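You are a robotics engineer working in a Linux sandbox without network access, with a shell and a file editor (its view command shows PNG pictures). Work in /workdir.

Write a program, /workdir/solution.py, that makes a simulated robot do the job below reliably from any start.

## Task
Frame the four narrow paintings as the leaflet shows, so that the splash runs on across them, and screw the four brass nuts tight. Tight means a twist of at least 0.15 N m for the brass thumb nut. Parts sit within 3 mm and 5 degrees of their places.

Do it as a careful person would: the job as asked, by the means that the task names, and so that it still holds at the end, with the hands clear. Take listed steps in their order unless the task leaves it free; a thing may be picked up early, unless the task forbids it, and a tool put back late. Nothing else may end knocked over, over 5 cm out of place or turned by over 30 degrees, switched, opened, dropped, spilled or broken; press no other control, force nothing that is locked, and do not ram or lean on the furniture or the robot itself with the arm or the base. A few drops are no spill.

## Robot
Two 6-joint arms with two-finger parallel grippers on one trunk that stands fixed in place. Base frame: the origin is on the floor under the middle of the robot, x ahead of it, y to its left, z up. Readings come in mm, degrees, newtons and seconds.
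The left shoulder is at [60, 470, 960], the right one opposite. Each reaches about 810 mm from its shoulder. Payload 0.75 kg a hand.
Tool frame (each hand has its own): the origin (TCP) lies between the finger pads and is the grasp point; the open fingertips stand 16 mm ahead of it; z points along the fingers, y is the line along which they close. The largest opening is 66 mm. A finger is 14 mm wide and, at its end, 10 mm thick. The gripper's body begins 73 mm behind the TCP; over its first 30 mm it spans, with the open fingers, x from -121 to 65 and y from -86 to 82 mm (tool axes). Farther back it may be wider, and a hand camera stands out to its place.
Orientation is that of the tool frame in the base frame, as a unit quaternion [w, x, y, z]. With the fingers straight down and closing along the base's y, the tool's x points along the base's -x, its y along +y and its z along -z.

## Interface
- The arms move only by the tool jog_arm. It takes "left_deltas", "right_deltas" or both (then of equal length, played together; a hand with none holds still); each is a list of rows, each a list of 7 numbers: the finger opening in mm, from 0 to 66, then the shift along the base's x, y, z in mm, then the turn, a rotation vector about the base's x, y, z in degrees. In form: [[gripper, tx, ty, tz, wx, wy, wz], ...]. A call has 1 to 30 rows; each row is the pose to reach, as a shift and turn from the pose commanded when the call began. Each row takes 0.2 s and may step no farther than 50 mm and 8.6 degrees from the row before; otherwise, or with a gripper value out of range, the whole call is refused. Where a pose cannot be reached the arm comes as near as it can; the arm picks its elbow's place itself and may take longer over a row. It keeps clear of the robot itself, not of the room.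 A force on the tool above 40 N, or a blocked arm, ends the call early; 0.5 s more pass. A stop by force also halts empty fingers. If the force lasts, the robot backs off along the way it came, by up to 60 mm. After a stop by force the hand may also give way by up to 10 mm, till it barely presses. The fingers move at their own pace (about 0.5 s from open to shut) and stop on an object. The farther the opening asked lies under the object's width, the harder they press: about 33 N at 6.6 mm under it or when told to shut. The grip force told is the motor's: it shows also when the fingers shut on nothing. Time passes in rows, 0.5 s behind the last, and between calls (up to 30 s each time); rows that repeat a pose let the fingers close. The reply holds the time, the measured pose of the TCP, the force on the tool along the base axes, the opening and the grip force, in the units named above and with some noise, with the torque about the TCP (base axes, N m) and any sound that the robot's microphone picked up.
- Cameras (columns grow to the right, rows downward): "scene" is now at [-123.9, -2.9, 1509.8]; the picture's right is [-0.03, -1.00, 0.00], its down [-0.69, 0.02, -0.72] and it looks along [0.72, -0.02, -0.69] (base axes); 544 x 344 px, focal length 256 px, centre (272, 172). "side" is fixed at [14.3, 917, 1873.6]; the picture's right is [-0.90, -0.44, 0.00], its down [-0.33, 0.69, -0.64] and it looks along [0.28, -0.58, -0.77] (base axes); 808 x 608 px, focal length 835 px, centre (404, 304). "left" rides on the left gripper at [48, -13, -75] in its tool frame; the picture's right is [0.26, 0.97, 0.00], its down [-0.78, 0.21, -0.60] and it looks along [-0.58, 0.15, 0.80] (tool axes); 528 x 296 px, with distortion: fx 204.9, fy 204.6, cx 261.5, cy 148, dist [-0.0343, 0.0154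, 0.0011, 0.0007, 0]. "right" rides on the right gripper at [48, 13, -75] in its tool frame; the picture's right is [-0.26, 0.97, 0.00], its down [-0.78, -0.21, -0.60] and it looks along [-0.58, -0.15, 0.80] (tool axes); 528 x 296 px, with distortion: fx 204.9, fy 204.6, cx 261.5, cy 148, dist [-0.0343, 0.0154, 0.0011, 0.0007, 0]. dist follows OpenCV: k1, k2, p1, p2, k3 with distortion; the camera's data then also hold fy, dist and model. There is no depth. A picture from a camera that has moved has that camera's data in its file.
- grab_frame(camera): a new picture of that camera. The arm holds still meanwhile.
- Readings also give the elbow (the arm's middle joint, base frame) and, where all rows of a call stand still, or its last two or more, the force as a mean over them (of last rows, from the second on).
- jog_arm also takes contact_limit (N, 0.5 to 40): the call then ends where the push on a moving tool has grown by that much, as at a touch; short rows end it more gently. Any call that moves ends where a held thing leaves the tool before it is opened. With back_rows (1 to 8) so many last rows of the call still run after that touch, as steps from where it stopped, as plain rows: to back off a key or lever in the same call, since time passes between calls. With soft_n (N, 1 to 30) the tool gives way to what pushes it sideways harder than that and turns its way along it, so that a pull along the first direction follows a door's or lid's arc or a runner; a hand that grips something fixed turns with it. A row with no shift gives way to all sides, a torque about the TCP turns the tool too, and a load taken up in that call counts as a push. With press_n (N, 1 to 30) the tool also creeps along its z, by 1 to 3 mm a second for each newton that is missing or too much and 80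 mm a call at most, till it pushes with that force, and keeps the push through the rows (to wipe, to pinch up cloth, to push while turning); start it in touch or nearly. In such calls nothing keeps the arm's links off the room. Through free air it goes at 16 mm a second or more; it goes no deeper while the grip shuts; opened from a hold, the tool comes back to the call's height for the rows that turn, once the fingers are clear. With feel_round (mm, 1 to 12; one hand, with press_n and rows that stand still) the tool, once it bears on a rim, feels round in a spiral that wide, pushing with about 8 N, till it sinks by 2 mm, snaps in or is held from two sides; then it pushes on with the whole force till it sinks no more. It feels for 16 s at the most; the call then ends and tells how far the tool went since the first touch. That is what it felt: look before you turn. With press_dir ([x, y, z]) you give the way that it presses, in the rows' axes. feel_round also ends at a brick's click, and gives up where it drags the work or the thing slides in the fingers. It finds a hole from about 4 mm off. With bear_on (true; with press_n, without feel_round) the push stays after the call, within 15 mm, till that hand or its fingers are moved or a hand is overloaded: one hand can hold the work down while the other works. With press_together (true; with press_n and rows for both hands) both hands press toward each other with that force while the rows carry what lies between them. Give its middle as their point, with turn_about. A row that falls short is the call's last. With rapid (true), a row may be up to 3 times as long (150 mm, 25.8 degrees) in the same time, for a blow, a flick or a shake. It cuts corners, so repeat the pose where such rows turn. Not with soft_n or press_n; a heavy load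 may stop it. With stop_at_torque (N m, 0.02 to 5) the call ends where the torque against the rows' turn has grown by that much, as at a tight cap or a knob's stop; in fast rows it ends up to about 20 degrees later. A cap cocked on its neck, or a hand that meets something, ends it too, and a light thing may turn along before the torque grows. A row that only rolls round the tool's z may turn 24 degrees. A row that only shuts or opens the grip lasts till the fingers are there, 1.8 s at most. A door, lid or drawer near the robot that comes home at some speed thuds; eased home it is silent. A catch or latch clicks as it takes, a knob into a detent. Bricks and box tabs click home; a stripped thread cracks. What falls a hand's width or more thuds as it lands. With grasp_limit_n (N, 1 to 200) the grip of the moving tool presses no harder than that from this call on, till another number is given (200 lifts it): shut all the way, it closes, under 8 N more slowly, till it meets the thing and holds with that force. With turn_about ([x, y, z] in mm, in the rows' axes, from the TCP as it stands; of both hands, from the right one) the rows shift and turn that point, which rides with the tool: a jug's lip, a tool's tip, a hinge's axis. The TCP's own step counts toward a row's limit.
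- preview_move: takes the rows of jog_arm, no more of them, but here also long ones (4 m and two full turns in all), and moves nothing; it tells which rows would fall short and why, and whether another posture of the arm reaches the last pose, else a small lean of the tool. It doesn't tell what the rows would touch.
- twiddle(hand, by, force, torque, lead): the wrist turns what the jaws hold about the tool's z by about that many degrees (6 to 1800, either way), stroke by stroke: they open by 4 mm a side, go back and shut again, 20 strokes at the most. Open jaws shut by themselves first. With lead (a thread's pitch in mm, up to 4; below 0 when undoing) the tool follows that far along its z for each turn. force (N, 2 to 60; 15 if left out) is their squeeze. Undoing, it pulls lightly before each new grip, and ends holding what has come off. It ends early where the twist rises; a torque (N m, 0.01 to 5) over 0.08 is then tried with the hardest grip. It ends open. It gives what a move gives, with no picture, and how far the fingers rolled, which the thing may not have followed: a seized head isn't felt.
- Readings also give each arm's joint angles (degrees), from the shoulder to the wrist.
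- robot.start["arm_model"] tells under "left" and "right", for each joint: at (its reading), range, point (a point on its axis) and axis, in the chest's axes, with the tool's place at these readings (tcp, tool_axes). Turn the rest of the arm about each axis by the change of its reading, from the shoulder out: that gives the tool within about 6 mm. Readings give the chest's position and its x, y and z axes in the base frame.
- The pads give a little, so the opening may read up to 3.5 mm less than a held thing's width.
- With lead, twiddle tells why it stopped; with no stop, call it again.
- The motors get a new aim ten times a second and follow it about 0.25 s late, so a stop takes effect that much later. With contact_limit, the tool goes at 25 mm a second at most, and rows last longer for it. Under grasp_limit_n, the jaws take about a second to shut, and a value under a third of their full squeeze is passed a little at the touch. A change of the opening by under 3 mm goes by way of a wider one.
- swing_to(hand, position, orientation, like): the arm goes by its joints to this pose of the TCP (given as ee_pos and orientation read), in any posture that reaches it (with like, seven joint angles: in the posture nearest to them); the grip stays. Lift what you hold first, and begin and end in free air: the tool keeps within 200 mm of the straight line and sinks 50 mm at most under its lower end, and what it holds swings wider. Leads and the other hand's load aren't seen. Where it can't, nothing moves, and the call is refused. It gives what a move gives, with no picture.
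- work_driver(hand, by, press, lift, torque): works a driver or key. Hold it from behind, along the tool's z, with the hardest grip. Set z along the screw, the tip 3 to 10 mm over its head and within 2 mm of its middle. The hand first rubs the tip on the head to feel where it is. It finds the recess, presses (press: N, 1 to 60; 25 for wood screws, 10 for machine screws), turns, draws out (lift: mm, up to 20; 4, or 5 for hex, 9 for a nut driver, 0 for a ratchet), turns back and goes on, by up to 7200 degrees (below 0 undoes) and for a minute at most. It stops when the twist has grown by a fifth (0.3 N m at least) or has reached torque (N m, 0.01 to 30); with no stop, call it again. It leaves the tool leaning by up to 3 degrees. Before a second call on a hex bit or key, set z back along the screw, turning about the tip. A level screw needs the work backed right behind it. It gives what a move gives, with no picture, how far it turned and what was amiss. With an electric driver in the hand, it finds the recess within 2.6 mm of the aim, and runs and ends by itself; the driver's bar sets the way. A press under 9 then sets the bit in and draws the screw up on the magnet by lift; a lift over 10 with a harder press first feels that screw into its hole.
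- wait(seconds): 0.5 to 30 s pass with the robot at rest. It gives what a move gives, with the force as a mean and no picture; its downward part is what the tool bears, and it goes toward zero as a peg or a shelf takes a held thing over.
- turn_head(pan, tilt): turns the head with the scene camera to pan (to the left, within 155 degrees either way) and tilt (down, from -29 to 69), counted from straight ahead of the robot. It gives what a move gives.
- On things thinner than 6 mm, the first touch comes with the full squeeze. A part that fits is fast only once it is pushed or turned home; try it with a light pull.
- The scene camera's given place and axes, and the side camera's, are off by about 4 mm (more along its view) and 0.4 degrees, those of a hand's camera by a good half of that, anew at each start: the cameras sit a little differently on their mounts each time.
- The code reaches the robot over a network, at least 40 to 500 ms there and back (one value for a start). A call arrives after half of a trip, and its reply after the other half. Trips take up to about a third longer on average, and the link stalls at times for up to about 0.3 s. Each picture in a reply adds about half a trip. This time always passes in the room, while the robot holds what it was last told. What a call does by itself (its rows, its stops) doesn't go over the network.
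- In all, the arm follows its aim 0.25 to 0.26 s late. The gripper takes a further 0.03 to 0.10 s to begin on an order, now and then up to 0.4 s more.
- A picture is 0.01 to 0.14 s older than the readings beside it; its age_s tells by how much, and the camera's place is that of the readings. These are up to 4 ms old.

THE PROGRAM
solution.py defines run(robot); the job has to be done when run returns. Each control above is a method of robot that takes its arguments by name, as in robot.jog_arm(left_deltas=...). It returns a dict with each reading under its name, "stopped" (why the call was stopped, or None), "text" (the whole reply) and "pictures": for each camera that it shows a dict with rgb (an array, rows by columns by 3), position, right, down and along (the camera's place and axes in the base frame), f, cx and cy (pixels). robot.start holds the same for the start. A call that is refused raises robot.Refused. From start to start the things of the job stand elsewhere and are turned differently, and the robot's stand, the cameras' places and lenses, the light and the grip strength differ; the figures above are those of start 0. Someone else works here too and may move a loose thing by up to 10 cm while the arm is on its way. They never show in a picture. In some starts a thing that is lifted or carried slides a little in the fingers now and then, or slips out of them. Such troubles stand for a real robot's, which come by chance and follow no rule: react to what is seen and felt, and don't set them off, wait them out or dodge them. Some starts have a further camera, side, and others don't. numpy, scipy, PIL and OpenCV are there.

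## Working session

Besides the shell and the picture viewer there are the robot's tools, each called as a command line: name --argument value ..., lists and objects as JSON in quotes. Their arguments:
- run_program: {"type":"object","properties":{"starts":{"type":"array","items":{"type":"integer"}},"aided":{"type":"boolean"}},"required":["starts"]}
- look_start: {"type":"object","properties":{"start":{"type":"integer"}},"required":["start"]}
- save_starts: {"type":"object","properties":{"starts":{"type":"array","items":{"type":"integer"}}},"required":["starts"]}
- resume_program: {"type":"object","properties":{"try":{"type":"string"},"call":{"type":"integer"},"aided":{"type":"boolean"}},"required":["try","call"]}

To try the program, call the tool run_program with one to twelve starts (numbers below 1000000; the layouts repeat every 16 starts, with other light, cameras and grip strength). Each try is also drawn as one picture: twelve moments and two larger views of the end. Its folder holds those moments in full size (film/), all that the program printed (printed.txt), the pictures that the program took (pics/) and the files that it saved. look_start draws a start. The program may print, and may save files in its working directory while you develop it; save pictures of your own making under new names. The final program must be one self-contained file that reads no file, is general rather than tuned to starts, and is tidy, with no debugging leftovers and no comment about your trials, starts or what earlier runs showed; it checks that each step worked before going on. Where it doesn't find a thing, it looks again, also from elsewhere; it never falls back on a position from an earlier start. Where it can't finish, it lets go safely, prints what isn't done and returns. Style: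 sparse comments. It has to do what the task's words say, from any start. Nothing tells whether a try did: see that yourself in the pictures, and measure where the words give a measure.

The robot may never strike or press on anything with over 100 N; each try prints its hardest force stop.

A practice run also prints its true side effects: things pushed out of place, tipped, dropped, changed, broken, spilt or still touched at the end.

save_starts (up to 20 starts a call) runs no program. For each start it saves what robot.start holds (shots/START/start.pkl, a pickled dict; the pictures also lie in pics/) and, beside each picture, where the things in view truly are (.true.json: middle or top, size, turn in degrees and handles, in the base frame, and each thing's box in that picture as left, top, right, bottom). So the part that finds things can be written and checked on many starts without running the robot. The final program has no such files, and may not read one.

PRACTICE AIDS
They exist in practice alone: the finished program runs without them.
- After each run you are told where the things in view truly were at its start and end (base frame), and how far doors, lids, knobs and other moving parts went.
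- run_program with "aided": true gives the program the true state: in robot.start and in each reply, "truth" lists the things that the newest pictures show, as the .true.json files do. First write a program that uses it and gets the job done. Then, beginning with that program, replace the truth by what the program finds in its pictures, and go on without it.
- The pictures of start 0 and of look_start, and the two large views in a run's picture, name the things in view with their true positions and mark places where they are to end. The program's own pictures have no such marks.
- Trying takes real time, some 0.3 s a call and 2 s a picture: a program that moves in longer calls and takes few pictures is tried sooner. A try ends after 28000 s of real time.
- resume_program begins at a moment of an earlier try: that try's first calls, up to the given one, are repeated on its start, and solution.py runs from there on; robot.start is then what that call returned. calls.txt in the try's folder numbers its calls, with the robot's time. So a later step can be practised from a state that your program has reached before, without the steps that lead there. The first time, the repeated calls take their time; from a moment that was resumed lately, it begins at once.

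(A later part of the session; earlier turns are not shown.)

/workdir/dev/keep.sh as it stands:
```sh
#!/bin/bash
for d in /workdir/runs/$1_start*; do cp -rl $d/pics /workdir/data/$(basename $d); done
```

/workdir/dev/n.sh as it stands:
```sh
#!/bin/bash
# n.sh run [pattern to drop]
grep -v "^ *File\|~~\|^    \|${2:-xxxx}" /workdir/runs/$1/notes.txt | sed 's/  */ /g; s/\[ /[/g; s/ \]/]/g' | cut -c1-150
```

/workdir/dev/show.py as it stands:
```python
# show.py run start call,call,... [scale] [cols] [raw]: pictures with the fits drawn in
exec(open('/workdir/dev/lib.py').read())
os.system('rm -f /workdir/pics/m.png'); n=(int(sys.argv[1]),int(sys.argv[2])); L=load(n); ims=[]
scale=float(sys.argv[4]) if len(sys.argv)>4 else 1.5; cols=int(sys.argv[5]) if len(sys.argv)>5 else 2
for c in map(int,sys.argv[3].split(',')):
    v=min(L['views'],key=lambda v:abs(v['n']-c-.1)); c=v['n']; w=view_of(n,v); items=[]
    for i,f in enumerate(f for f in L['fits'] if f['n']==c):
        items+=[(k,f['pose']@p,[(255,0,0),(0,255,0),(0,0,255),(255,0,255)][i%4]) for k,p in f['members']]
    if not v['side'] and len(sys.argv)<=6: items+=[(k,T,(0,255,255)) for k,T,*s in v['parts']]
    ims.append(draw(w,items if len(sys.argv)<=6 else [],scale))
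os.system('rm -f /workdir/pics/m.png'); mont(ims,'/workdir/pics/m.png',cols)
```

run_program --starts '[112,113,114,115,117,118,120,122,123,125,126,127]' --aided true

```text
start 112: the program ran to its end; ended at 1586 s after 689 calls; force stops 0; side effects: none; picture: runs/031_start112/film.png
truly, at the start (base frame, mm): frame backboard middle [403.0, 45.0, 765.0], turned -90.0 degrees; mounting block middle [295.0, -216.0, 753.0], turned -82.0 degrees; narrow painting middle [489.0, 320.0, 754.0], turned 0.0 degrees; mounting block middle [381.0, -210.0, 753.0], turned -90.0 degrees; narrow painting middle [323.0, 320.0, 754.0], turned -180.0 degrees; mounting block middle [447.0, -501.0, 747.0], turned 19.0 degrees; narrow painting middle [626.0, 417.0, 754.0], turned 103.0 degrees; mounting block middle [497.0, -229.0, 753.0], turned -126.0 degrees; narrow painting middle [406.0, 320.0, 754.0], turned 0.0 degrees; long frame rail middle [552.0, 45.0, 758.0], turned -90.0 degrees; short frame rail middle [423.0, -318.0, 758.0], turned 0.0 degrees; long frame rail middle [602.0, 45.0, 758.0], turned -90.0 degrees; short frame rail middle [423.0, -370.0, 758.0], turned 0.0 degrees; brass thumb nut middle [321.0, 426.0, 754.0], turned -93.0 degrees; brass thumb nut middle [391.0, 488.0, 754.0], turned -97.0 degrees; brass thumb nut middle [545.0, 535.0, 748.0], turned -91.0 degrees
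truly, at the end (base frame, mm): frame backboard middle [416.0, 35.0, 765.0], turned -90.0 degrees; mounting block middle [416.0, -63.0, 759.0], turned -180.0 degrees; narrow painting middle [415.0, 132.0, 763.0], turned -90.0 degrees; mounting block middle [416.0, 2.0, 759.0], turned -180.0 degrees; narrow painting middle [415.0, 67.0, 763.0], turned -90.0 degrees; mounting block middle [415.0, 132.0, 759.0], turned -180.0 degrees; narrow painting middle [416.0, 2.0, 763.0], turned -90.0 degrees; mounting block middle [416.0, 67.0, 759.0], turned -180.0 degrees; narrow painting middle [416.0, -63.0, 763.0], turned -90.0 degrees; long frame rail middle [318.0, 35.0, 764.0], turned -90.0 degrees; short frame rail middle [415.0, -109.0, 764.0], turned 0.0 degrees; long frame rail middle [512.0, 35.0, 764.0], turned -90.0 degrees; short frame rail middle [415.0, 180.0, 764.0], turned 180.0 degrees; brass thumb nut middle [513.0, -109.0, 784.0], turned 174.0 degrees; brass thumb nut middle [512.0, 180.0, 784.0], turned -155.0 degrees; brass thumb nut middle [319.0, -110.0, 784.0], turned 180.0 degrees
calls 689 sim 1585 real 4945

start 113: the program ran to its end; ended at 1337 s after 654 calls; force stops 0; side effects: none; picture: runs/031_start113/film.png
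truly, at the start (base frame, mm): frame backboard middle [403.0, -5.0, 765.0], turned -90.0 degrees; mounting block middle [313.0, -260.0, 753.0], turned -90.0 degrees; narrow painting middle [489.0, 270.0, 754.0], turned 0.0 degrees; mounting block middle [428.0, -320.0, 753.0], turned 2.0 degrees; narrow painting middle [301.0, 248.0, 754.0], turned -12.0 degrees; mounting block middle [459.0, -510.0, 751.0], turned -121.0 degrees; narrow painting middle [630.0, 299.0, 754.0], turned -152.0 degrees; mounting block middle [584.0, -256.0, 753.0], turned 119.0 degrees; narrow painting middle [406.0, 270.0, 754.0], turned 0.0 degrees; long frame rail middle [552.0, -5.0, 758.0], turned -90.0 degrees; short frame rail middle [423.0, -368.0, 758.0], turned 0.0 degrees; long frame rail middle [602.0, -5.0, 758.0], turned -90.0 degrees; short frame rail middle [423.0, -420.0, 758.0], turned 0.0 degrees; brass thumb nut middle [629.0, 415.0, 754.0], turned -162.0 degrees; brass thumb nut middle [419.0, 471.0, 748.0], turned -59.0 degrees; brass thumb nut middle [369.0, 470.0, 748.0], turned 47.0 degrees
truly, at the end (base frame, mm): frame backboard middle [402.0, 8.0, 765.0], turned -91.0 degrees; mounting block middle [403.0, 105.0, 759.0], turned -1.0 degrees; narrow painting middle [403.0, 105.0, 763.0], turned -91.0 degrees; mounting block middle [402.0, 40.0, 759.0], turned -1.0 degrees; narrow painting middle [403.0, 41.0, 763.0], turned -91.0 degrees; mounting block middle [402.0, -25.0, 759.0], turned -1.0 degrees; narrow painting middle [402.0, -24.0, 763.0], turned -91.0 degrees; mounting block middle [401.0, -90.0, 759.0], turned 179.0 degrees; narrow painting middle [401.0, -89.0, 763.0], turned -91.0 degrees; long frame rail middle [305.0, 9.0, 764.0], turned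 -91.0 degrees; short frame rail middle [401.0, -137.0, 764.0], turned -1.0 degrees; long frame rail middle [499.0, 6.0, 764.0], turned -91.0 degrees; short frame rail middle [403.0, 152.0, 764.0], turned 179.0 degrees; brass thumb nut middle [304.0, -136.0, 784.0], turned 106.0 degrees; brass thumb nut middle [306.0, 153.0, 784.0], turned -136.0 degrees; brass thumb nut middle [500.0, 151.0, 784.0], turned -33.0 degrees
calls 654 sim 1337 real 4212

start 114: the program ran to its end; ended at 1413 s after 634 calls; force stops 0; side effects: none; picture: runs/031_start114/film.png
truly, at the start (base frame, mm): frame backboard middle [403.0, -5.0, 765.0], turned -90.0 degrees; mounting block middle [348.0, -528.0, 747.0], turned -135.0 degrees; narrow painting middle [595.0, 405.0, 754.0], turned -86.0 degrees; mounting block middle [322.0, -255.0, 753.0], turned -49.0 degrees; narrow painting middle [299.0, 280.0, 754.0], turned -171.0 degrees; mounting block middle [490.0, -237.0, 753.0], turned -117.0 degrees; narrow painting middle [642.0, 317.0, 753.0], turned -90.0 degrees; mounting block middle [618.0, -277.0, 753.0], turned 163.0 degrees; narrow painting middle [393.0, 244.0, 754.0], turned -171.0 degrees; long frame rail middle [552.0, -5.0, 758.0], turned -90.0 degrees; short frame rail middle [423.0, -368.0, 758.0], turned 0.0 degrees; long frame rail middle [602.0, -5.0, 758.0], turned -90.0 degrees; short frame rail middle [423.0, -420.0, 758.0], turned 0.0 degrees; brass thumb nut middle [366.0, 507.0, 748.0], turned 110.0 degrees; brass thumb nut middle [561.0, 253.0, 754.0], turned 95.0 degrees; brass thumb nut middle [379.0, 454.0, 751.0], turned -13.0 degrees
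truly, at the end (base frame, mm): frame backboard middle [405.0, -3.0, 765.0], turned -90.0 degrees; mounting block middle [405.0, 95.0, 759.0], turned 0.0 degrees; narrow painting middle [405.0, 95.0, 763.0], turned -90.0 degrees; mounting block middle [405.0, -100.0, 759.0], turned -180.0 degrees; narrow painting middle [405.0, 30.0, 763.0], turned -89.0 degrees; mounting block middle [405.0, -35.0, 759.0], turned -180.0 degrees; narrow painting middle [405.0, -35.0, 763.0], turned -90.0 degrees; mounting block middle [405.0, 30.0, 759.0], turned -180.0 degrees; narrow painting middle [405.0, -100.0, 763.0], turned -90.0 degrees; long frame rail middle [308.0, -3.0, 764.0], turned -90.0 degrees; short frame rail middle [405.0, -147.0, 764.0], turned 0.0 degrees; long frame rail middle [502.0, -3.0, 764.0], turned -90.0 degrees; short frame rail middle [404.0, 142.0, 764.0], turned 180.0 degrees; brass thumb nut middle [502.0, 142.0, 784.0], turned 32.0 degrees; brass thumb nut middle [502.0, -147.0, 784.0], turned 19.0 degrees; brass thumb nut middle [379.0, 454.0, 751.0], turned -13.0 degrees
')
<run_path>.Trouble: no nut can be reached
calls 634 sim 1413 real 3977

start 115: the program ran to its end; ended at 1757 s after 767 calls; force stops 0; side effects: none; picture: runs/031_start115/film.png
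truly, at the start (base frame, mm): frame backboard middle [403.0, -55.0, 765.0], turned -90.0 degrees; mounting block middle [313.0, -310.0, 753.0], turned -90.0 degrees; narrow painting middle [489.0, 220.0, 754.0], turned 0.0 degrees; mounting block middle [381.0, -310.0, 753.0], turned -90.0 degrees; narrow painting middle [323.0, 220.0, 754.0], turned -180.0 degrees; mounting block middle [449.0, -310.0, 753.0], turned -90.0 degrees; narrow painting middle [629.0, 216.0, 754.0], turned -106.0 degrees; mounting block middle [597.0, -308.0, 753.0], turned 67.0 degrees; narrow painting middle [410.0, 445.0, 752.0], turned -8.0 degrees; long frame rail middle [552.0, -55.0, 758.0], turned -90.0 degrees; short frame rail middle [423.0, -418.0, 758.0], turned 0.0 degrees; long frame rail middle [602.0, -55.0, 758.0], turned -90.0 degrees; short frame rail middle [364.0, -485.0, 758.0], turned -170.0 degrees; brass thumb nut middle [638.0, 350.0, 752.0], turned -55.0 degrees; brass thumb nut middle [548.0, 450.0, 748.0], turned 67.0 degrees; brass thumb nut middle [554.0, 360.0, 754.0], turned 154.0 degrees
truly, at the end (base frame, mm): frame backboard middle [397.0, -68.0, 765.0], turned -87.0 degrees; mounting block middle [396.0, -36.0, 759.0], turned -177.0 degrees; narrow painting middle [393.0, 29.0, 763.0], turned -87.0 degrees; mounting block middle [399.0, -101.0, 759.0], turned -177.0 degrees; narrow painting middle [396.0, -36.0, 763.0], turned -87.0 degrees; mounting block middle [402.0, -166.0, 759.0], turned -177.0 degrees; narrow painting middle [399.0, -100.0, 763.0], turned -87.0 degrees; mounting block middle [393.0, 29.0, 759.0], turned 3.0 degrees; narrow painting middle [402.0, -166.0, 763.0], turned -87.0 degrees; long frame rail middle [300.0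, -72.0, 764.0], turned -87.0 degrees; short frame rail middle [403.0, -213.0, 764.0], turned 2.0 degrees; long frame rail middle [494.0, -64.0, 764.0], turned -87.0 degrees; short frame rail middle [390.0, 76.0, 764.0], turned 3.0 degrees; brass thumb nut middle [307.0, -217.0, 784.0], turned -130.0 degrees; brass thumb nut middle [487.0, 81.0, 784.0], turned 13.0 degrees; brass thumb nut middle [293.0, 71.0, 784.0], turned 78.0 degrees
calls 767 sim 1756 real 4996

start 117: the program ran to its end; ended at 1370 s after 626 calls; force stops 0; side effects: none; picture: runs/031_start117/film.png
truly, at the start (base frame, mm): frame backboard middle [403.0, -5.0, 765.0], turned -90.0 degrees; mounting block middle [332.0, -284.0, 753.0], turned 162.0 degrees; narrow painting middle [556.0, 264.0, 754.0], turned -30.0 degrees; mounting block middle [562.0, -292.0, 753.0], turned 38.0 degrees; narrow painting middle [323.0, 270.0, 754.0], turned -180.0 degrees; mounting block middle [449.0, -260.0, 753.0], turned -90.0 degrees; narrow painting middle [483.0, 450.0, 754.0], turned -176.0 degrees; mounting block middle [399.0, -534.0, 747.0], turned -42.0 degrees; narrow painting middle [406.0, 270.0, 754.0], turned 0.0 degrees; long frame rail middle [552.0, -5.0, 758.0], turned -90.0 degrees; short frame rail middle [423.0, -368.0, 758.0], turned 0.0 degrees; long frame rail middle [602.0, -5.0, 758.0], turned -90.0 degrees; short frame rail middle [423.0, -420.0, 758.0], turned 0.0 degrees; brass thumb nut middle [606.0, 433.0, 754.0], turned -135.0 degrees; brass thumb nut middle [557.0, 375.0, 754.0], turned 34.0 degrees; brass thumb nut middle [332.0, 483.0, 748.0], turned -139.0 degrees
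truly, at the end (base frame, mm): frame backboard middle [401.0, -4.0, 765.0], turned -90.0 degrees; mounting block middle [401.0, -37.0, 759.0], turned 180.0 degrees; narrow painting middle [402.0, 93.0, 763.0], turned -90.0 degrees; mounting block middle [402.0, 93.0, 759.0], turned 180.0 degrees; narrow painting middle [401.0, 28.0, 763.0], turned -90.0 degrees; mounting block middle [401.0, -102.0, 759.0], turned 180.0 degrees; narrow painting middle [401.0, -37.0, 763.0], turned -90.0 degrees; mounting block middle [401.0, 28.0, 759.0], turned 0.0 degrees; narrow painting middle [401.0, -101.0, 763.0], turned -90.0 degrees; long frame rail middle [304.0, -4.0, 764.0], turned -90.0 degrees; short frame rail middle [401.0, -149.0, 764.0], turned 0.0 degrees; long frame rail middle [498.0, -4.0, 764.0], turned -90.0 degrees; short frame rail middle [402.0, 140.0, 764.0], turned 180.0 degrees; brass thumb nut middle [304.0, -148.0, 784.0], turned 135.0 degrees; brass thumb nut middle [305.0, 141.0, 784.0], turned -26.0 degrees; brass thumb nut middle [499.0, 140.0, 784.0], turned 159.0 degrees
calls 626 sim 1370 real 4286

start 118: the program ran to its end; ended at 1752 s after 679 calls; force stops 0; side effects: none; picture: runs/031_start118/film.png
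truly, at the start (base frame, mm): frame backboard middle [403.0, -5.0, 765.0], turned -90.0 degrees; mounting block middle [313.0, -260.0, 753.0], turned -90.0 degrees; narrow painting middle [489.0, 270.0, 754.0], turned 0.0 degrees; mounting block middle [381.0, -260.0, 753.0], turned -90.0 degrees; narrow painting middle [323.0, 270.0, 754.0], turned -180.0 degrees; mounting block middle [449.0, -260.0, 753.0], turned -90.0 degrees; narrow painting middle [574.0, 260.0, 754.0], turned 6.0 degrees; mounting block middle [545.0, -246.0, 753.0], turned -170.0 degrees; narrow painting middle [406.0, 270.0, 754.0], turned 0.0 degrees; long frame rail middle [552.0, -5.0, 758.0], turned -90.0 degrees; short frame rail middle [423.0, -368.0, 758.0], turned 0.0 degrees; long frame rail middle [602.0, -5.0, 758.0], turned -90.0 degrees; short frame rail middle [365.0, -465.0, 756.0], turned 172.0 degrees; brass thumb nut middle [426.0, 382.0, 754.0], turned -45.0 degrees; brass thumb nut middle [414.0, 522.0, 748.0], turned 58.0 degrees; brass thumb nut middle [489.0, 452.0, 752.0], turned 81.0 degrees
truly, at the end (base frame, mm): frame backboard middle [400.0, 2.0, 765.0], turned -90.0 degrees; mounting block middle [400.0, 99.0, 759.0], turned 0.0 degrees; narrow painting middle [401.0, 99.0, 763.0], turned -90.0 degrees; mounting block middle [400.0, -31.0, 759.0], turned 180.0 degrees; narrow painting middle [401.0, 34.0, 763.0], turned -90.0 degrees; mounting block middle [400.0, -96.0, 759.0], turned 180.0 degrees; narrow painting middle [400.0, -31.0, 763.0], turned -90.0 degrees; mounting block middle [400.0, 34.0, 759.0], turned -180.0 degrees; narrow painting middle [400.0, -96.0, 763.0], turned -90.0 degrees; long frame rail middle [303.0, 2.0, 764.0], turned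 -90.0 degrees; short frame rail middle [400.0, 146.0, 764.0], turned -180.0 degrees; long frame rail middle [497.0, 2.0, 764.0], turned -90.0 degrees; short frame rail middle [400.0, -143.0, 764.0], turned 180.0 degrees; brass thumb nut middle [497.0, 146.0, 784.0], turned -101.0 degrees; brass thumb nut middle [303.0, 146.0, 784.0], turned -19.0 degrees; brass thumb nut middle [303.0, -143.0, 784.0], turned 68.0 degrees
calls 679 sim 1751 real 5075

start 120: the program ran to its end; ended at 662 s after 179 calls; force stops 0; side effects: none; picture: runs/031_start120/film.png
truly, at the start (base frame, mm): frame backboard middle [403.0, -105.0, 765.0], turned -90.0 degrees; mounting block middle [313.0, -360.0, 753.0], turned -90.0 degrees; narrow painting middle [475.0, 376.0, 752.0], turned -11.0 degrees; mounting block middle [381.0, -382.0, 753.0], turned -73.0 degrees; narrow painting middle [323.0, 170.0, 754.0], turned -180.0 degrees; mounting block middle [449.0, -360.0, 753.0], turned -90.0 degrees; narrow painting middle [624.0, 214.0, 754.0], turned -17.0 degrees; mounting block middle [426.0, -635.0, 747.0], turned 150.0 degrees; narrow painting middle [441.0, 203.0, 754.0], turned -12.0 degrees; long frame rail middle [552.0, -105.0, 758.0], turned -90.0 degrees; short frame rail middle [581.0, -372.0, 758.0], turned 18.0 degrees; long frame rail middle [602.0, -105.0, 758.0], turned -90.0 degrees; short frame rail middle [423.0, -520.0, 758.0], turned 0.0 degrees; brass thumb nut middle [567.0, 96.0, 754.0], turned 178.0 degrees; brass thumb nut middle [346.0, 401.0, 748.0], turned 67.0 degrees; brass thumb nut middle [302.0, 389.0, 748.0], turned -53.0 degrees
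truly, at the end (base frame, mm): frame backboard middle [403.0, -105.0, 765.0], turned -90.0 degrees; mounting block middle [313.0, -360.0, 753.0], turned -90.0 degrees; narrow painting middle [475.0, 376.0, 752.0], turned -11.0 degrees; mounting block middle [381.0, -382.0, 753.0], turned -73.0 degrees; narrow painting middle [323.0, 170.0, 754.0], turned -180.0 degrees; mounting block middle [449.0, -360.0, 753.0], turned -90.0 degrees; narrow painting middle [624.0, 214.0, 754.0], turned -17.0 degrees; mounting block middle [399.0, -593.0, 758.0], turned 139.0 degrees; narrow painting middle [441.0, 203.0, 754.0], turned -12.0 degrees; long frame rail middle [552.0, -105.0, 758.0], turned -90.0 degrees; short frame rail middle [581.0, -372.0, 758.0], turned 18.0 degrees; long frame rail middle [602.0, -105.0, 758.0], turned -90.0 degrees; short frame rail middle [423.0, -520.0, 758.0], turned 0.0 degrees; brass thumb nut middle [567.0, 96.0, 754.0], turned 178.0 degrees; brass thumb nut middle [346.0, 401.0, 748.0], turned 67.0 degrees; brass thumb nut middle [302.0, 389.0, 748.0], turned -53.0 degrees
n_path>.Trouble: a block is not where it was
calls 179 sim 662 real 1481

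start 122: the program ran to its end; ended at 1335 s after 626 calls; force stops 0; side effects: none; picture: runs/031_start122/film.png
truly, at the start (base frame, mm): frame backboard middle [403.0, -5.0, 765.0], turned -90.0 degrees; mounting block middle [313.0, -260.0, 753.0], turned -90.0 degrees; narrow painting middle [655.0, 334.0, 752.0], turned -167.0 degrees; mounting block middle [430.0, -246.0, 753.0], turned 98.0 degrees; narrow painting middle [323.0, 270.0, 754.0], turned -180.0 degrees; mounting block middle [612.0, -285.0, 753.0], turned -92.0 degrees; narrow painting middle [572.0, 270.0, 754.0], turned -180.0 degrees; mounting block middle [517.0, -260.0, 753.0], turned -90.0 degrees; narrow painting middle [442.0, 315.0, 754.0], turned -56.0 degrees; long frame rail middle [552.0, -5.0, 758.0], turned -90.0 degrees; short frame rail middle [376.0, -526.0, 752.0], turned 174.0 degrees; long frame rail middle [602.0, -5.0, 758.0], turned -90.0 degrees; short frame rail middle [475.0, -393.0, 758.0], turned 24.0 degrees; brass thumb nut middle [333.0, 529.0, 748.0], turned -80.0 degrees; brass thumb nut middle [362.0, 485.0, 748.0], turned -74.0 degrees; brass thumb nut middle [588.0, 489.0, 748.0], turned -136.0 degrees
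truly, at the end (base frame, mm): frame backboard middle [401.0, -7.0, 765.0], turned -93.0 degrees; narrow painting middle [405.0, 90.0, 763.0], turned -93.0 degrees; mounting block middle [399.0, -40.0, 759.0], turned -3.0 degrees; narrow painting middle [402.0, 25.0, 763.0], turned -93.0 degrees; mounting block middle [396.0, -105.0, 759.0], turned 177.0 degrees; narrow painting middle [399.0, -40.0, 763.0], turned -93.0 degrees; mounting block middle [402.0, 25.0, 759.0], turned 178.0 degrees; narrow painting middle [397.0, -105.0, 763.0], turned -93.0 degrees; long frame rail middle [304.0, -2.0, 764.0], turned -93.0 degrees; short frame rail middle [407.0, 138.0, 764.0], turned -3.0 degrees; long frame rail middle [497.0, -11.0, 764.0], turned -93.0 degrees; short frame rail middle [394.0, -151.0, 764.0], turned -3.0 degrees; brass thumb nut middle [491.0, -156.0, 784.0], turned 157.0 degrees; brass thumb nut middle [310.0, 142.0, 784.0], turned -151.0 degrees; brass thumb nut middle [504.0, 133.0, 784.0], turned 161.0 degrees; brass thumb nut middle [297.0, -147.0, 784.0], turned 40.0 degrees
calls 626 sim 1335 real 4170

start 123: the program ran to its end; ended at 1498 s after 700 calls; force stops 0; side effects: none; picture: runs/031_start123/film.png
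truly, at the start (base frame, mm): frame backboard middle [403.0, 95.0, 765.0], turned -90.0 degrees; mounting block middle [313.0, -160.0, 753.0], turned -90.0 degrees; narrow painting middle [489.0, 370.0, 754.0], turned 0.0 degrees; mounting block middle [381.0, -160.0, 753.0], turned -90.0 degrees; narrow painting middle [324.0, 392.0, 754.0], turned 175.0 degrees; mounting block middle [449.0, -160.0, 753.0], turned -90.0 degrees; narrow painting middle [572.0, 370.0, 754.0], turned 180.0 degrees; mounting block middle [548.0, -144.0, 753.0], turned -122.0 degrees; narrow painting middle [406.0, 370.0, 754.0], turned 0.0 degrees; long frame rail middle [552.0, 95.0, 758.0], turned -90.0 degrees; short frame rail middle [423.0, -268.0, 758.0], turned 0.0 degrees; long frame rail middle [602.0, 95.0, 758.0], turned -90.0 degrees; short frame rail middle [429.0, -366.0, 757.0], turned -14.0 degrees; brass thumb nut middle [338.0, 578.0, 748.0], turned 165.0 degrees; brass thumb nut middle [482.0, 585.0, 748.0], turned 147.0 degrees; brass thumb nut middle [641.0, 343.0, 751.0], turned 88.0 degrees
truly, at the end (base frame, mm): frame backboard middle [399.0, 67.0, 765.0], turned -97.0 degrees; mounting block middle [412.0, 164.0, 759.0], turned -7.0 degrees; narrow painting middle [412.0, 163.0, 763.0], turned -97.0 degrees; mounting block middle [404.0, 99.0, 759.0], turned -7.0 degrees; narrow painting middle [404.0, 99.0, 763.0], turned -97.0 degrees; mounting block middle [387.0, -30.0, 759.0], turned 173.0 degrees; narrow painting middle [396.0, 35.0, 763.0], turned -97.0 degrees; mounting block middle [396.0, 35.0, 759.0], turned 173.0 degrees; narrow painting middle [388.0, -30.0, 763.0], turned -97.0 degrees; long frame rail middle [303.0, 80.0, 764.0],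 turned -97.0 degrees; short frame rail middle [382.0, -76.0, 764.0], turned -7.0 degrees; long frame rail middle [496.0, 55.0, 764.0], turned -97.0 degrees; short frame rail middle [417.0, 210.0, 764.0], turned 173.0 degrees; brass thumb nut middle [478.0, -89.0, 784.0], turned 59.0 degrees; brass thumb nut middle [514.0, 198.0, 784.0], turned 76.0 degrees; brass thumb nut middle [285.0, -64.0, 784.0], turned -56.0 degrees
calls 700 sim 1498 real 4718

start 125: the program ran to its end; ended at 1630 s after 799 calls; force stops 0; side effects: none; picture: runs/031_start125/film.png
truly, at the start (base frame, mm): frame backboard middle [453.0, 45.0, 765.0], turned -90.0 degrees; mounting block middle [388.0, -180.0, 753.0], turned -36.0 degrees; narrow painting middle [539.0, 320.0, 754.0], turned 0.0 degrees; mounting block middle [647.0, -201.0, 753.0], turned -110.0 degrees; narrow painting middle [576.0, 532.0, 752.0], turned 5.0 degrees; mounting block middle [499.0, -210.0, 753.0], turned -90.0 degrees; narrow painting middle [661.0, 342.0, 754.0], turned 128.0 degrees; mounting block middle [567.0, -210.0, 753.0], turned -90.0 degrees; narrow painting middle [456.0, 320.0, 754.0], turned 0.0 degrees; long frame rail middle [602.0, 45.0, 758.0], turned -90.0 degrees; short frame rail middle [473.0, -318.0, 758.0], turned 0.0 degrees; long frame rail middle [652.0, 45.0, 758.0], turned -90.0 degrees; short frame rail middle [414.0, -449.0, 756.0], turned 64.0 degrees; brass thumb nut middle [666.0, 447.0, 754.0], turned -106.0 degrees; brass thumb nut middle [475.0, 482.0, 754.0], turned 122.0 degrees; brass thumb nut middle [382.0, 365.0, 754.0], turned -64.0 degrees
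truly, at the end (base frame, mm): frame backboard middle [453.0, 18.0, 765.0], turned -98.0 degrees; mounting block middle [467.0, 115.0, 759.0], turned 172.0 degrees; narrow painting middle [467.0, 115.0, 763.0], turned -98.0 degrees; mounting block middle [439.0, -79.0, 759.0], turned 172.0 degrees; narrow painting middle [458.0, 50.0, 763.0], turned -98.0 degrees; mounting block middle [458.0, 50.0, 759.0], turned -8.0 degrees; narrow painting middle [449.0, -14.0, 763.0], turned -98.0 degrees; mounting block middle [449.0, -14.0, 759.0], turned 172.0 degrees; narrow painting middle [439.0, -79.0, 763.0], turned -98.0 degrees; long frame rail middle [357.0, 32.0, 764.0], turned -98.0 degrees; short frame rail middle [433.0, -125.0, 764.0], turned -8.0 degrees; long frame rail middle [550.0, 4.0, 764.0], turned -98.0 degrees; short frame rail middle [474.0, 161.0, 764.0], turned 172.0 degrees; brass thumb nut middle [336.0, -111.0, 784.0], turned 169.0 degrees; brass thumb nut middle [570.0, 147.0, 784.0], turned 69.0 degrees; brass thumb nut middle [378.0, 175.0, 784.0], turned -116.0 degrees
calls 799 sim 1630 real 4993

start 126: the program ran to its end; ended at 1597 s after 658 calls; force stops 0; side effects: none; picture: runs/031_start126/film.png
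truly, at the start (base frame, mm): frame backboard middle [403.0, -5.0, 765.0], turned -90.0 degrees; mounting block middle [313.0, -260.0, 753.0], turned -90.0 degrees; narrow painting middle [489.0, 270.0, 754.0], turned 0.0 degrees; mounting block middle [381.0, -260.0, 753.0], turned -90.0 degrees; narrow painting middle [323.0, 270.0, 754.0], turned -180.0 degrees; mounting block middle [474.0, -282.0, 753.0], turned 11.0 degrees; narrow painting middle [597.0, 340.0, 754.0], turned -154.0 degrees; mounting block middle [498.0, -508.0, 747.0], turned 21.0 degrees; narrow painting middle [406.0, 270.0, 754.0], turned 0.0 degrees; long frame rail middle [552.0, -5.0, 758.0], turned -90.0 degrees; short frame rail middle [423.0, -368.0, 758.0], turned 0.0 degrees; long frame rail middle [602.0, -5.0, 758.0], turned -90.0 degrees; short frame rail middle [423.0, -420.0, 758.0], turned 0.0 degrees; brass thumb nut middle [306.0, 406.0, 754.0], turned -113.0 degrees; brass thumb nut middle [330.0, 500.0, 748.0], turned 125.0 degrees; brass thumb nut middle [461.0, 452.0, 752.0], turned -5.0 degrees
truly, at the end (base frame, mm): frame backboard middle [400.0, -23.0, 765.0], turned -92.0 degrees; mounting block middle [403.0, 74.0, 759.0], turned -2.0 degrees; narrow painting middle [403.0, 74.0, 763.0], turned -92.0 degrees; mounting block middle [397.0, -121.0, 759.0], turned 178.0 degrees; narrow painting middle [401.0, 9.0, 763.0], turned -92.0 degrees; mounting block middle [401.0, 9.0, 759.0], turned -2.0 degrees; narrow painting middle [399.0, -56.0, 763.0], turned -92.0 degrees; mounting block middle [399.0, -56.0, 759.0], turned -2.0 degrees; narrow painting middle [397.0, -121.0, 763.0], turned -92.0 degrees; long frame rail middle [303.0, -20.0, 764.0],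 turned -92.0 degrees; short frame rail middle [394.0, -167.0, 764.0], turned -2.0 degrees; long frame rail middle [497.0, -27.0, 764.0], turned -92.0 degrees; short frame rail middle [405.0, 121.0, 764.0], turned 178.0 degrees; brass thumb nut middle [492.0, -171.0, 784.0], turned 150.0 degrees; brass thumb nut middle [308.0, 125.0, 784.0], turned 48.0 degrees; brass thumb nut middle [298.0, -164.0, 784.0], turned -13.0 degrees
calls 658 sim 1597 real 4761

start 127: the program ran to its end; ended at 1548 s after 726 calls; force stops 0; side effects: none; picture: runs/031_start127/film.png
truly, at the start (base frame, mm): frame backboard middle [403.0, 45.0, 765.0], turned -90.0 degrees; mounting block middle [313.0, -210.0, 753.0], turned -90.0 degrees; narrow painting middle [688.0, 364.0, 748.0], turned 7.0 degrees; mounting block middle [381.0, -210.0, 753.0], turned -90.0 degrees; narrow painting middle [323.0, 320.0, 754.0], turned -180.0 degrees; mounting block middle [582.0, -198.0, 753.0], turned -105.0 degrees; narrow painting middle [529.0, 312.0, 754.0], turned 71.0 degrees; mounting block middle [517.0, -210.0, 753.0], turned -90.0 degrees; narrow painting middle [406.0, 320.0, 754.0], turned 0.0 degrees; long frame rail middle [552.0, 45.0, 758.0], turned -90.0 degrees; short frame rail middle [423.0, -318.0, 758.0], turned 0.0 degrees; long frame rail middle [602.0, 45.0, 758.0], turned -90.0 degrees; short frame rail middle [453.0, -386.0, 758.0], turned 1.0 degrees; brass thumb nut middle [394.0, 568.0, 748.0], turned -158.0 degrees; brass thumb nut middle [442.0, 545.0, 748.0], turned -143.0 degrees; brass thumb nut middle [342.0, 537.0, 748.0], turned 172.0 degrees
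truly, at the end (base frame, mm): frame backboard middle [399.0, 44.0, 765.0], turned -92.0 degrees; mounting block middle [402.0, 142.0, 759.0], turned -2.0 degrees; narrow painting middle [402.0, 142.0, 763.0], turned -92.0 degrees; mounting block middle [397.0, 12.0, 759.0], turned 178.0 degrees; narrow painting middle [400.0, 77.0, 763.0], turned -92.0 degrees; mounting block middle [400.0, 77.0, 759.0], turned 178.0 degrees; narrow painting middle [397.0, 12.0, 763.0], turned -92.0 degrees; mounting block middle [396.0, -53.0, 759.0], turned 178.0 degrees; narrow painting middle [396.0, -53.0, 763.0], turned -92.0 degrees; long frame rail middle [301.0, 48.0, 764.0], turned -92.0 degrees; short frame rail middle [394.0, -100.0, 764.0], turned -2.0 degrees; long frame rail middle [496.0, 41.0, 764.0], turned -92.0 degrees; short frame rail middle [404.0, 189.0, 764.0], turned 178.0 degrees; brass thumb nut middle [491.0, -103.0, 784.0], turned 104.0 degrees; brass thumb nut middle [306.0, 192.0, 784.0], turned 133.0 degrees; brass thumb nut middle [500.0, 186.0, 784.0], turned 113.0 degrees
calls 726 sim 1548 real 4601
```

```bash
cd /workdir; dev/keep.sh 031; for d in runs/031_*; do echo "== $d"; grep "TROUBLE\|STOP " $d/notes.txt | cut -c1-90 | head -9; done
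```

```text
== runs/031_start112
[379 696] TROUBLE a short rail does not go in
[557 1209] TROUBLE a nut does not go onto its stud
== runs/031_start113
== runs/031_start114
[350 651] STOP jog_arm stopped in row 8 (right hand): the held thing left the tool; the co
[350 651] TROUBLE the right arm stopped in row 8 (right hand): the held thing left the too
[534 1132] TROUBLE a nut was not gripped well
[559 1213] TROUBLE a nut was not gripped well
[585 1286] TROUBLE a nut was not gripped well
[606 1336] TROUBLE no nut can be reached
[612 1352] TROUBLE no nut can be reached
[618 1369] TROUBLE no nut can be reached
[624 1386] TROUBLE no nut can be reached
== runs/031_start115
[608 1322] TROUBLE a nut was not gripped well
== runs/031_start117
== runs/031_start118
== runs/031_start120
[47 114] STOP jog_arm stopped in row 8 (right hand): the held thing left the tool; the com
[47 114] TROUBLE the right arm stopped in row 8 (right hand): the held thing left the tool
[72 205] TROUBLE a block is not where it was
[84 242] TROUBLE a block is not where it was
[98 296] TROUBLE a block is not where it was
[124 420] TROUBLE a block is not where it was
[150 539] TROUBLE a block is not where it was
[162 586] TROUBLE a block is not where it was
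[175 632] TROUBLE a block is not where it was
== runs/031_start122
== runs/031_start123
[48 106] STOP jog_arm stopped in row 7 (left hand): the held thing left the tool; the comm
[48 106] TROUBLE the left arm stopped in row 7 (left hand): the held thing left the tool; 
== runs/031_start125
[274 519] TROUBLE a painting does not go in
[552 1035] STOP jog_arm stopped in row 8 (left hand): the held thing left the tool; the co
[552 1035] TROUBLE the left arm stopped in row 8 (left hand): the held thing left the tool
== runs/031_start126
== runs/031_start127
[605 1263] TROUBLE a nut did not get tight
```

```bash
cd /workdir; dev/n.sh 031_start120 " fit \|CHECK\|spread" | cut -c1-150 | sed -n 1,70p
```

```text
[4 6] frame [389. -101. 746. 0.] 0.46 [395. -102. 746.] m0.90
[20 40] cal left [0.48 0.2 0.08 -3.69 -1.9 -4.05 -16.52 -0.64 -0.14 0.11 -0.24 -0.48 1.78 2.03 -0.29 0.03 -0.25 -0.05]
[39 74] cal right [0. 0.1 -0.09 0.77 -2.91 0.62 -17. 1. 0.79 -0.02 -0.03 0. 0.47 0.03 0.37 -0.08 -0.44 0.02]
[40 74] plan block right p10 o27 r0 c1 at [408. -615. 740.]
[42 103] first block m0.98 e0.98 h0.00
[42 103] seen block [420. -633. 747.] y150 t0 m0.98 e0.98
[42 103] face 0.86 [0.01 0.01]
[42 103] => True block y150 true [426 -635 747] y150 t0
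[42 103] plan block right p10 o27 r0 c1 at [420. -634. 740.]
[44 107] first block m1.00 e0.99 h0.00
[44 107] seen block [419. -633. 749.] y150 t0 m1.00 e0.99
[44 107] face 0.80 [0.01 0.02]
[44 107] => True block y150 true [426 -635 747] y150 t0
[46 112] grip 28.3 [-0.1 1. 0.2]
[47 114] STOP jog_arm stopped in row 8 (right hand): the held thing left the tool; the commanded pose is now the measured one
[47 114] TROUBLE the right arm stopped in row 8 (right hand): the held thing left the tool; the commanded pose is now the measured one
[52 122] try block [623. 251. 762.]
[54 126] first block m0.26 e0.17 h0.00
[54 126] rival fallen block m0.28 e0.22
[54 126] seen block [633. 223. 757.] y88 t2 m0.26 e0.17
[54 126] => False block y57 true [449 -360 753] y-90 t0
[54 126] first block m0.33 e0.27 h0.00
[54 126] rival fallen block m0.42 e0.39
[54 126] seen fallen block [670. 223. 770.] y171 t12 m0.42 e0.39
[54 126] => False block y57 true [449 -360 753] y-90 t0
[54 126] first block m0.32 e0.21 h0.00
[54 126] rival fallen block m0.43 e0.36
[54 126] seen fallen block [563. 175. 777.] y36 t6 m0.43 e0.36
[54 126] => False block y57 true [449 -360 753] y-90 t0
[54 126] first block m0.29 e0.28 h0.00
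[54 126] rival fallen block m0.33 e0.31
[54 126] seen block [530. 327. 754.] y74 t1 m0.29 e0.28
[54 126] => False block y57 true [449 -360 753] y-90 t0
[54 126] try block [650. 262. 740.]
[56 145] first block m0.44 e0.37 h0.00
[56 145] rival fallen block m0.42 e0.36
[56 145] seen block [513. 374. 752.] y2 t4 m0.44 e0.37
[56 145] => False block y51 true [449 -360 753] y-90 t0
[56 145] first block m0.47 e0.35 h0.00
[56 145] rival fallen block m0.59 e0.53
[56 145] seen fallen block [578. 181. 776.] y40 t1 m0.59 e0.53
[56 145] => False block y51 true [449 -360 753] y-90 t0
[56 145] first block m0.42 e0.36 h0.00
[56 145] rival fallen block m0.52 e0.47
[56 145] seen fallen block [615. 172. 777.] y92 t2 m0.52 e0.47
[56 145] => False block y51 true [449 -360 753] y-90 t0
[56 145] try block [591. 204. 762.]
[58 158] first block m0.59 e0.60 h0.00
[58 158] rival fallen block m0.55 e0.52
[58 158] seen block [470. 286. 764.] y74 t2 m0.59 e0.60
[58 158] => False block y58 true [449 -360 753] y-90 t0
[58 158] first block m0.36 e0.37 h0.00
[58 158] rival fallen block m0.41 e0.39
[58 158] seen block [651. 207. 767.] y136 t11 m0.36 e0.37
[58 158] => False block y58 true [449 -360 753] y-90 t0
[58 158] first block m0.35 e0.39 h0.00
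[58 158] rival fallen block m0.36 e0.44
[58 158] seen block [494. 266. 764.] y52 t15 m0.35 e0.39
[58 158] => False block y58 true [449 -360 753] y-90 t0
[62 183] try block [302. -348. 761.]
[65 190] first block m0.83 e0.84 h0.00
[65 190] rival fallen block m0.89 e0.85
[65 190] seen block [306. -358. 769.] y90 t1 m0.83 e0.84
[65 190] face 0.91 [0.03 0.02]
[65 190] => True block y90 true [313 -360 753] y-90 t0
[65 190] first block m0.98 e0.97 h0.00
[65 190] seen block [374. -379. 753.] y107 t0 m0.98 e0.97
[65 190] face 0.89 [0.05 0.05]
[65 190] => True block y106 true [381 -382 753] y-73 t0
[65 190] first block m0.98 e0.97 h0.00
```

```bash
cd /workdir; dev/n.sh 031_start120 " fit \|CHECK\|spread\|first\|rival\|face" | cut -c1-110 | awk -F'[ \\[]' '$2>=62' | grep -v "=> False" | awk '!/seen/ || /m0\.[6-9]|m1/' | head -60; python dev/show.py 031 120 49,65 1.3 2
```

```text
[62 183] try block [302. -348. 761.]
[65 190] seen block [306. -358. 769.] y90 t1 m0.83 e0.84
[65 190] => True block y90 true [313 -360 753] y-90 t0
[65 190] seen block [374. -379. 753.] y107 t0 m0.98 e0.97
[65 190] => True block y106 true [381 -382 753] y-73 t0
[65 190] seen block [306. -356. 752.] y90 t0 m0.98 e0.97
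[65 190] => True block y90 true [313 -360 753] y-90 t0
[65 190] plan block right p10 o27 r0 c2 at [306. -357. 761.]
[68 198] seen block [306. -351. 765.] y90 t4 m0.80 e0.80
[68 198] => True block y90 true [313 -360 753] y-90 t0
[68 198] seen block [374. -379. 754.] y107 t0 m0.96 e0.79
[68 198] => True block y106 true [381 -382 753] y-73 t0
[68 198] plan block right p10 o27 r0 c2 at [306. -351. 758.]
[70 201] seen block [307. -355. 762.] y89 t6 m0.75 e0.71
[70 201] plan block right p10 o27 r0 c2 at [306. -351. 758.]
[72 205] seen block [306. -357. 757.] y90 t4 m0.94 e0.91
[72 205] TROUBLE a block is not where it was
[78 220] try block [623. 252. 762.]
[80 224] try block [650. 262. 740.]
[82 236] seen block [534. 370. 747.] y2 t0 m0.94 e0.95
[82 236] => True upturned block y2 true [449 -360 753] y-90 t0
[82 236] seen painting [470. 374. 747.] y79 t3 m0.75 e0.68
[82 236] plan upturned block left>(324,292,756,0) p0 o0 r0 c22 at [534. 370. 740.]
[84 242] TROUBLE a block is not where it was
[89 251] try block [620. 252. 762.]
[92 257] try block [591. 203. 762.]
[94 270] try block [650. 261. 740.]
[96 288] seen block [534. 370. 747.] y2 t0 m0.99 e0.99
[96 288] => True upturned block y2 true [449 -360 753] y-90 t0
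[96 288] seen painting [469. 373. 747.] y79 t3 m0.80 e0.75
[96 288] => True painting y79 true [475 376 752] y-11 t3
[96 288] plan upturned block left>(324,292,756,0) p0 o0 r0 c22 at [534. 370. 740.]
[98 296] TROUBLE a block is not where it was
[103 304] try block [623. 251. 762.]
[105 309] try block [462. 257. 762.]
[107 321] try block [650. 262. 740.]
[111 351] try block [615. 224. 762.]
[113 356] try block [636. 217. 740.]
[115 377] try block [674. 225. 740.]
[117 393] seen fallen block [603. 175. 777.] y72 t6 m0.71 e0.69
[117 393] => True fallen block y72 true [449 -360 753] y-90 t0
[117 393] seen painting [612. 219. 758.] y73 t6 m0.95 e0.96
[117 393] => True painting y73 true [624 214 754] y-17 t0
[117 393] plan NONE
[119 398] seen fallen block [645. 274. 781.] y59 t11 m0.64 e0.62
[119 398] => True fallen block y58 true [449 -360 753] y-90 t0
[119 398] seen painting [614. 219. 756.] y73 t0 m0.88 e0.85
[119 398] => True painting y73 true [624 214 754] y-17 t0
[119 398] plan fallen block left>(319,289,751,-30) p10 o0 r-5 c9 at [648. 272. 767.]
[122 414] plan fallen block left>(319,289,751,-30) p10 o0 r-5 c9 at [648. 272. 767.]
[124 420] TROUBLE a block is not where it was
[130 438] try block [619. 252. 764.]
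[133 444] try block [590. 202. 764.]
[135 454] try block [649. 256. 740.]
[139 482] try block [623. 161. 740.]
[141 486] try block [605. 232. 764.]
[146 519] try block [625. 223. 764.]
[148 523] seen fallen block [502. 108. 762.] y173 t2 m0.62 e0.63
[148 523] => True fallen block y173 true [449 -360 753] y-90 t0
[148 523] seen painting [433. 216. 754.] y78 t0 m1.00 e1.00
```

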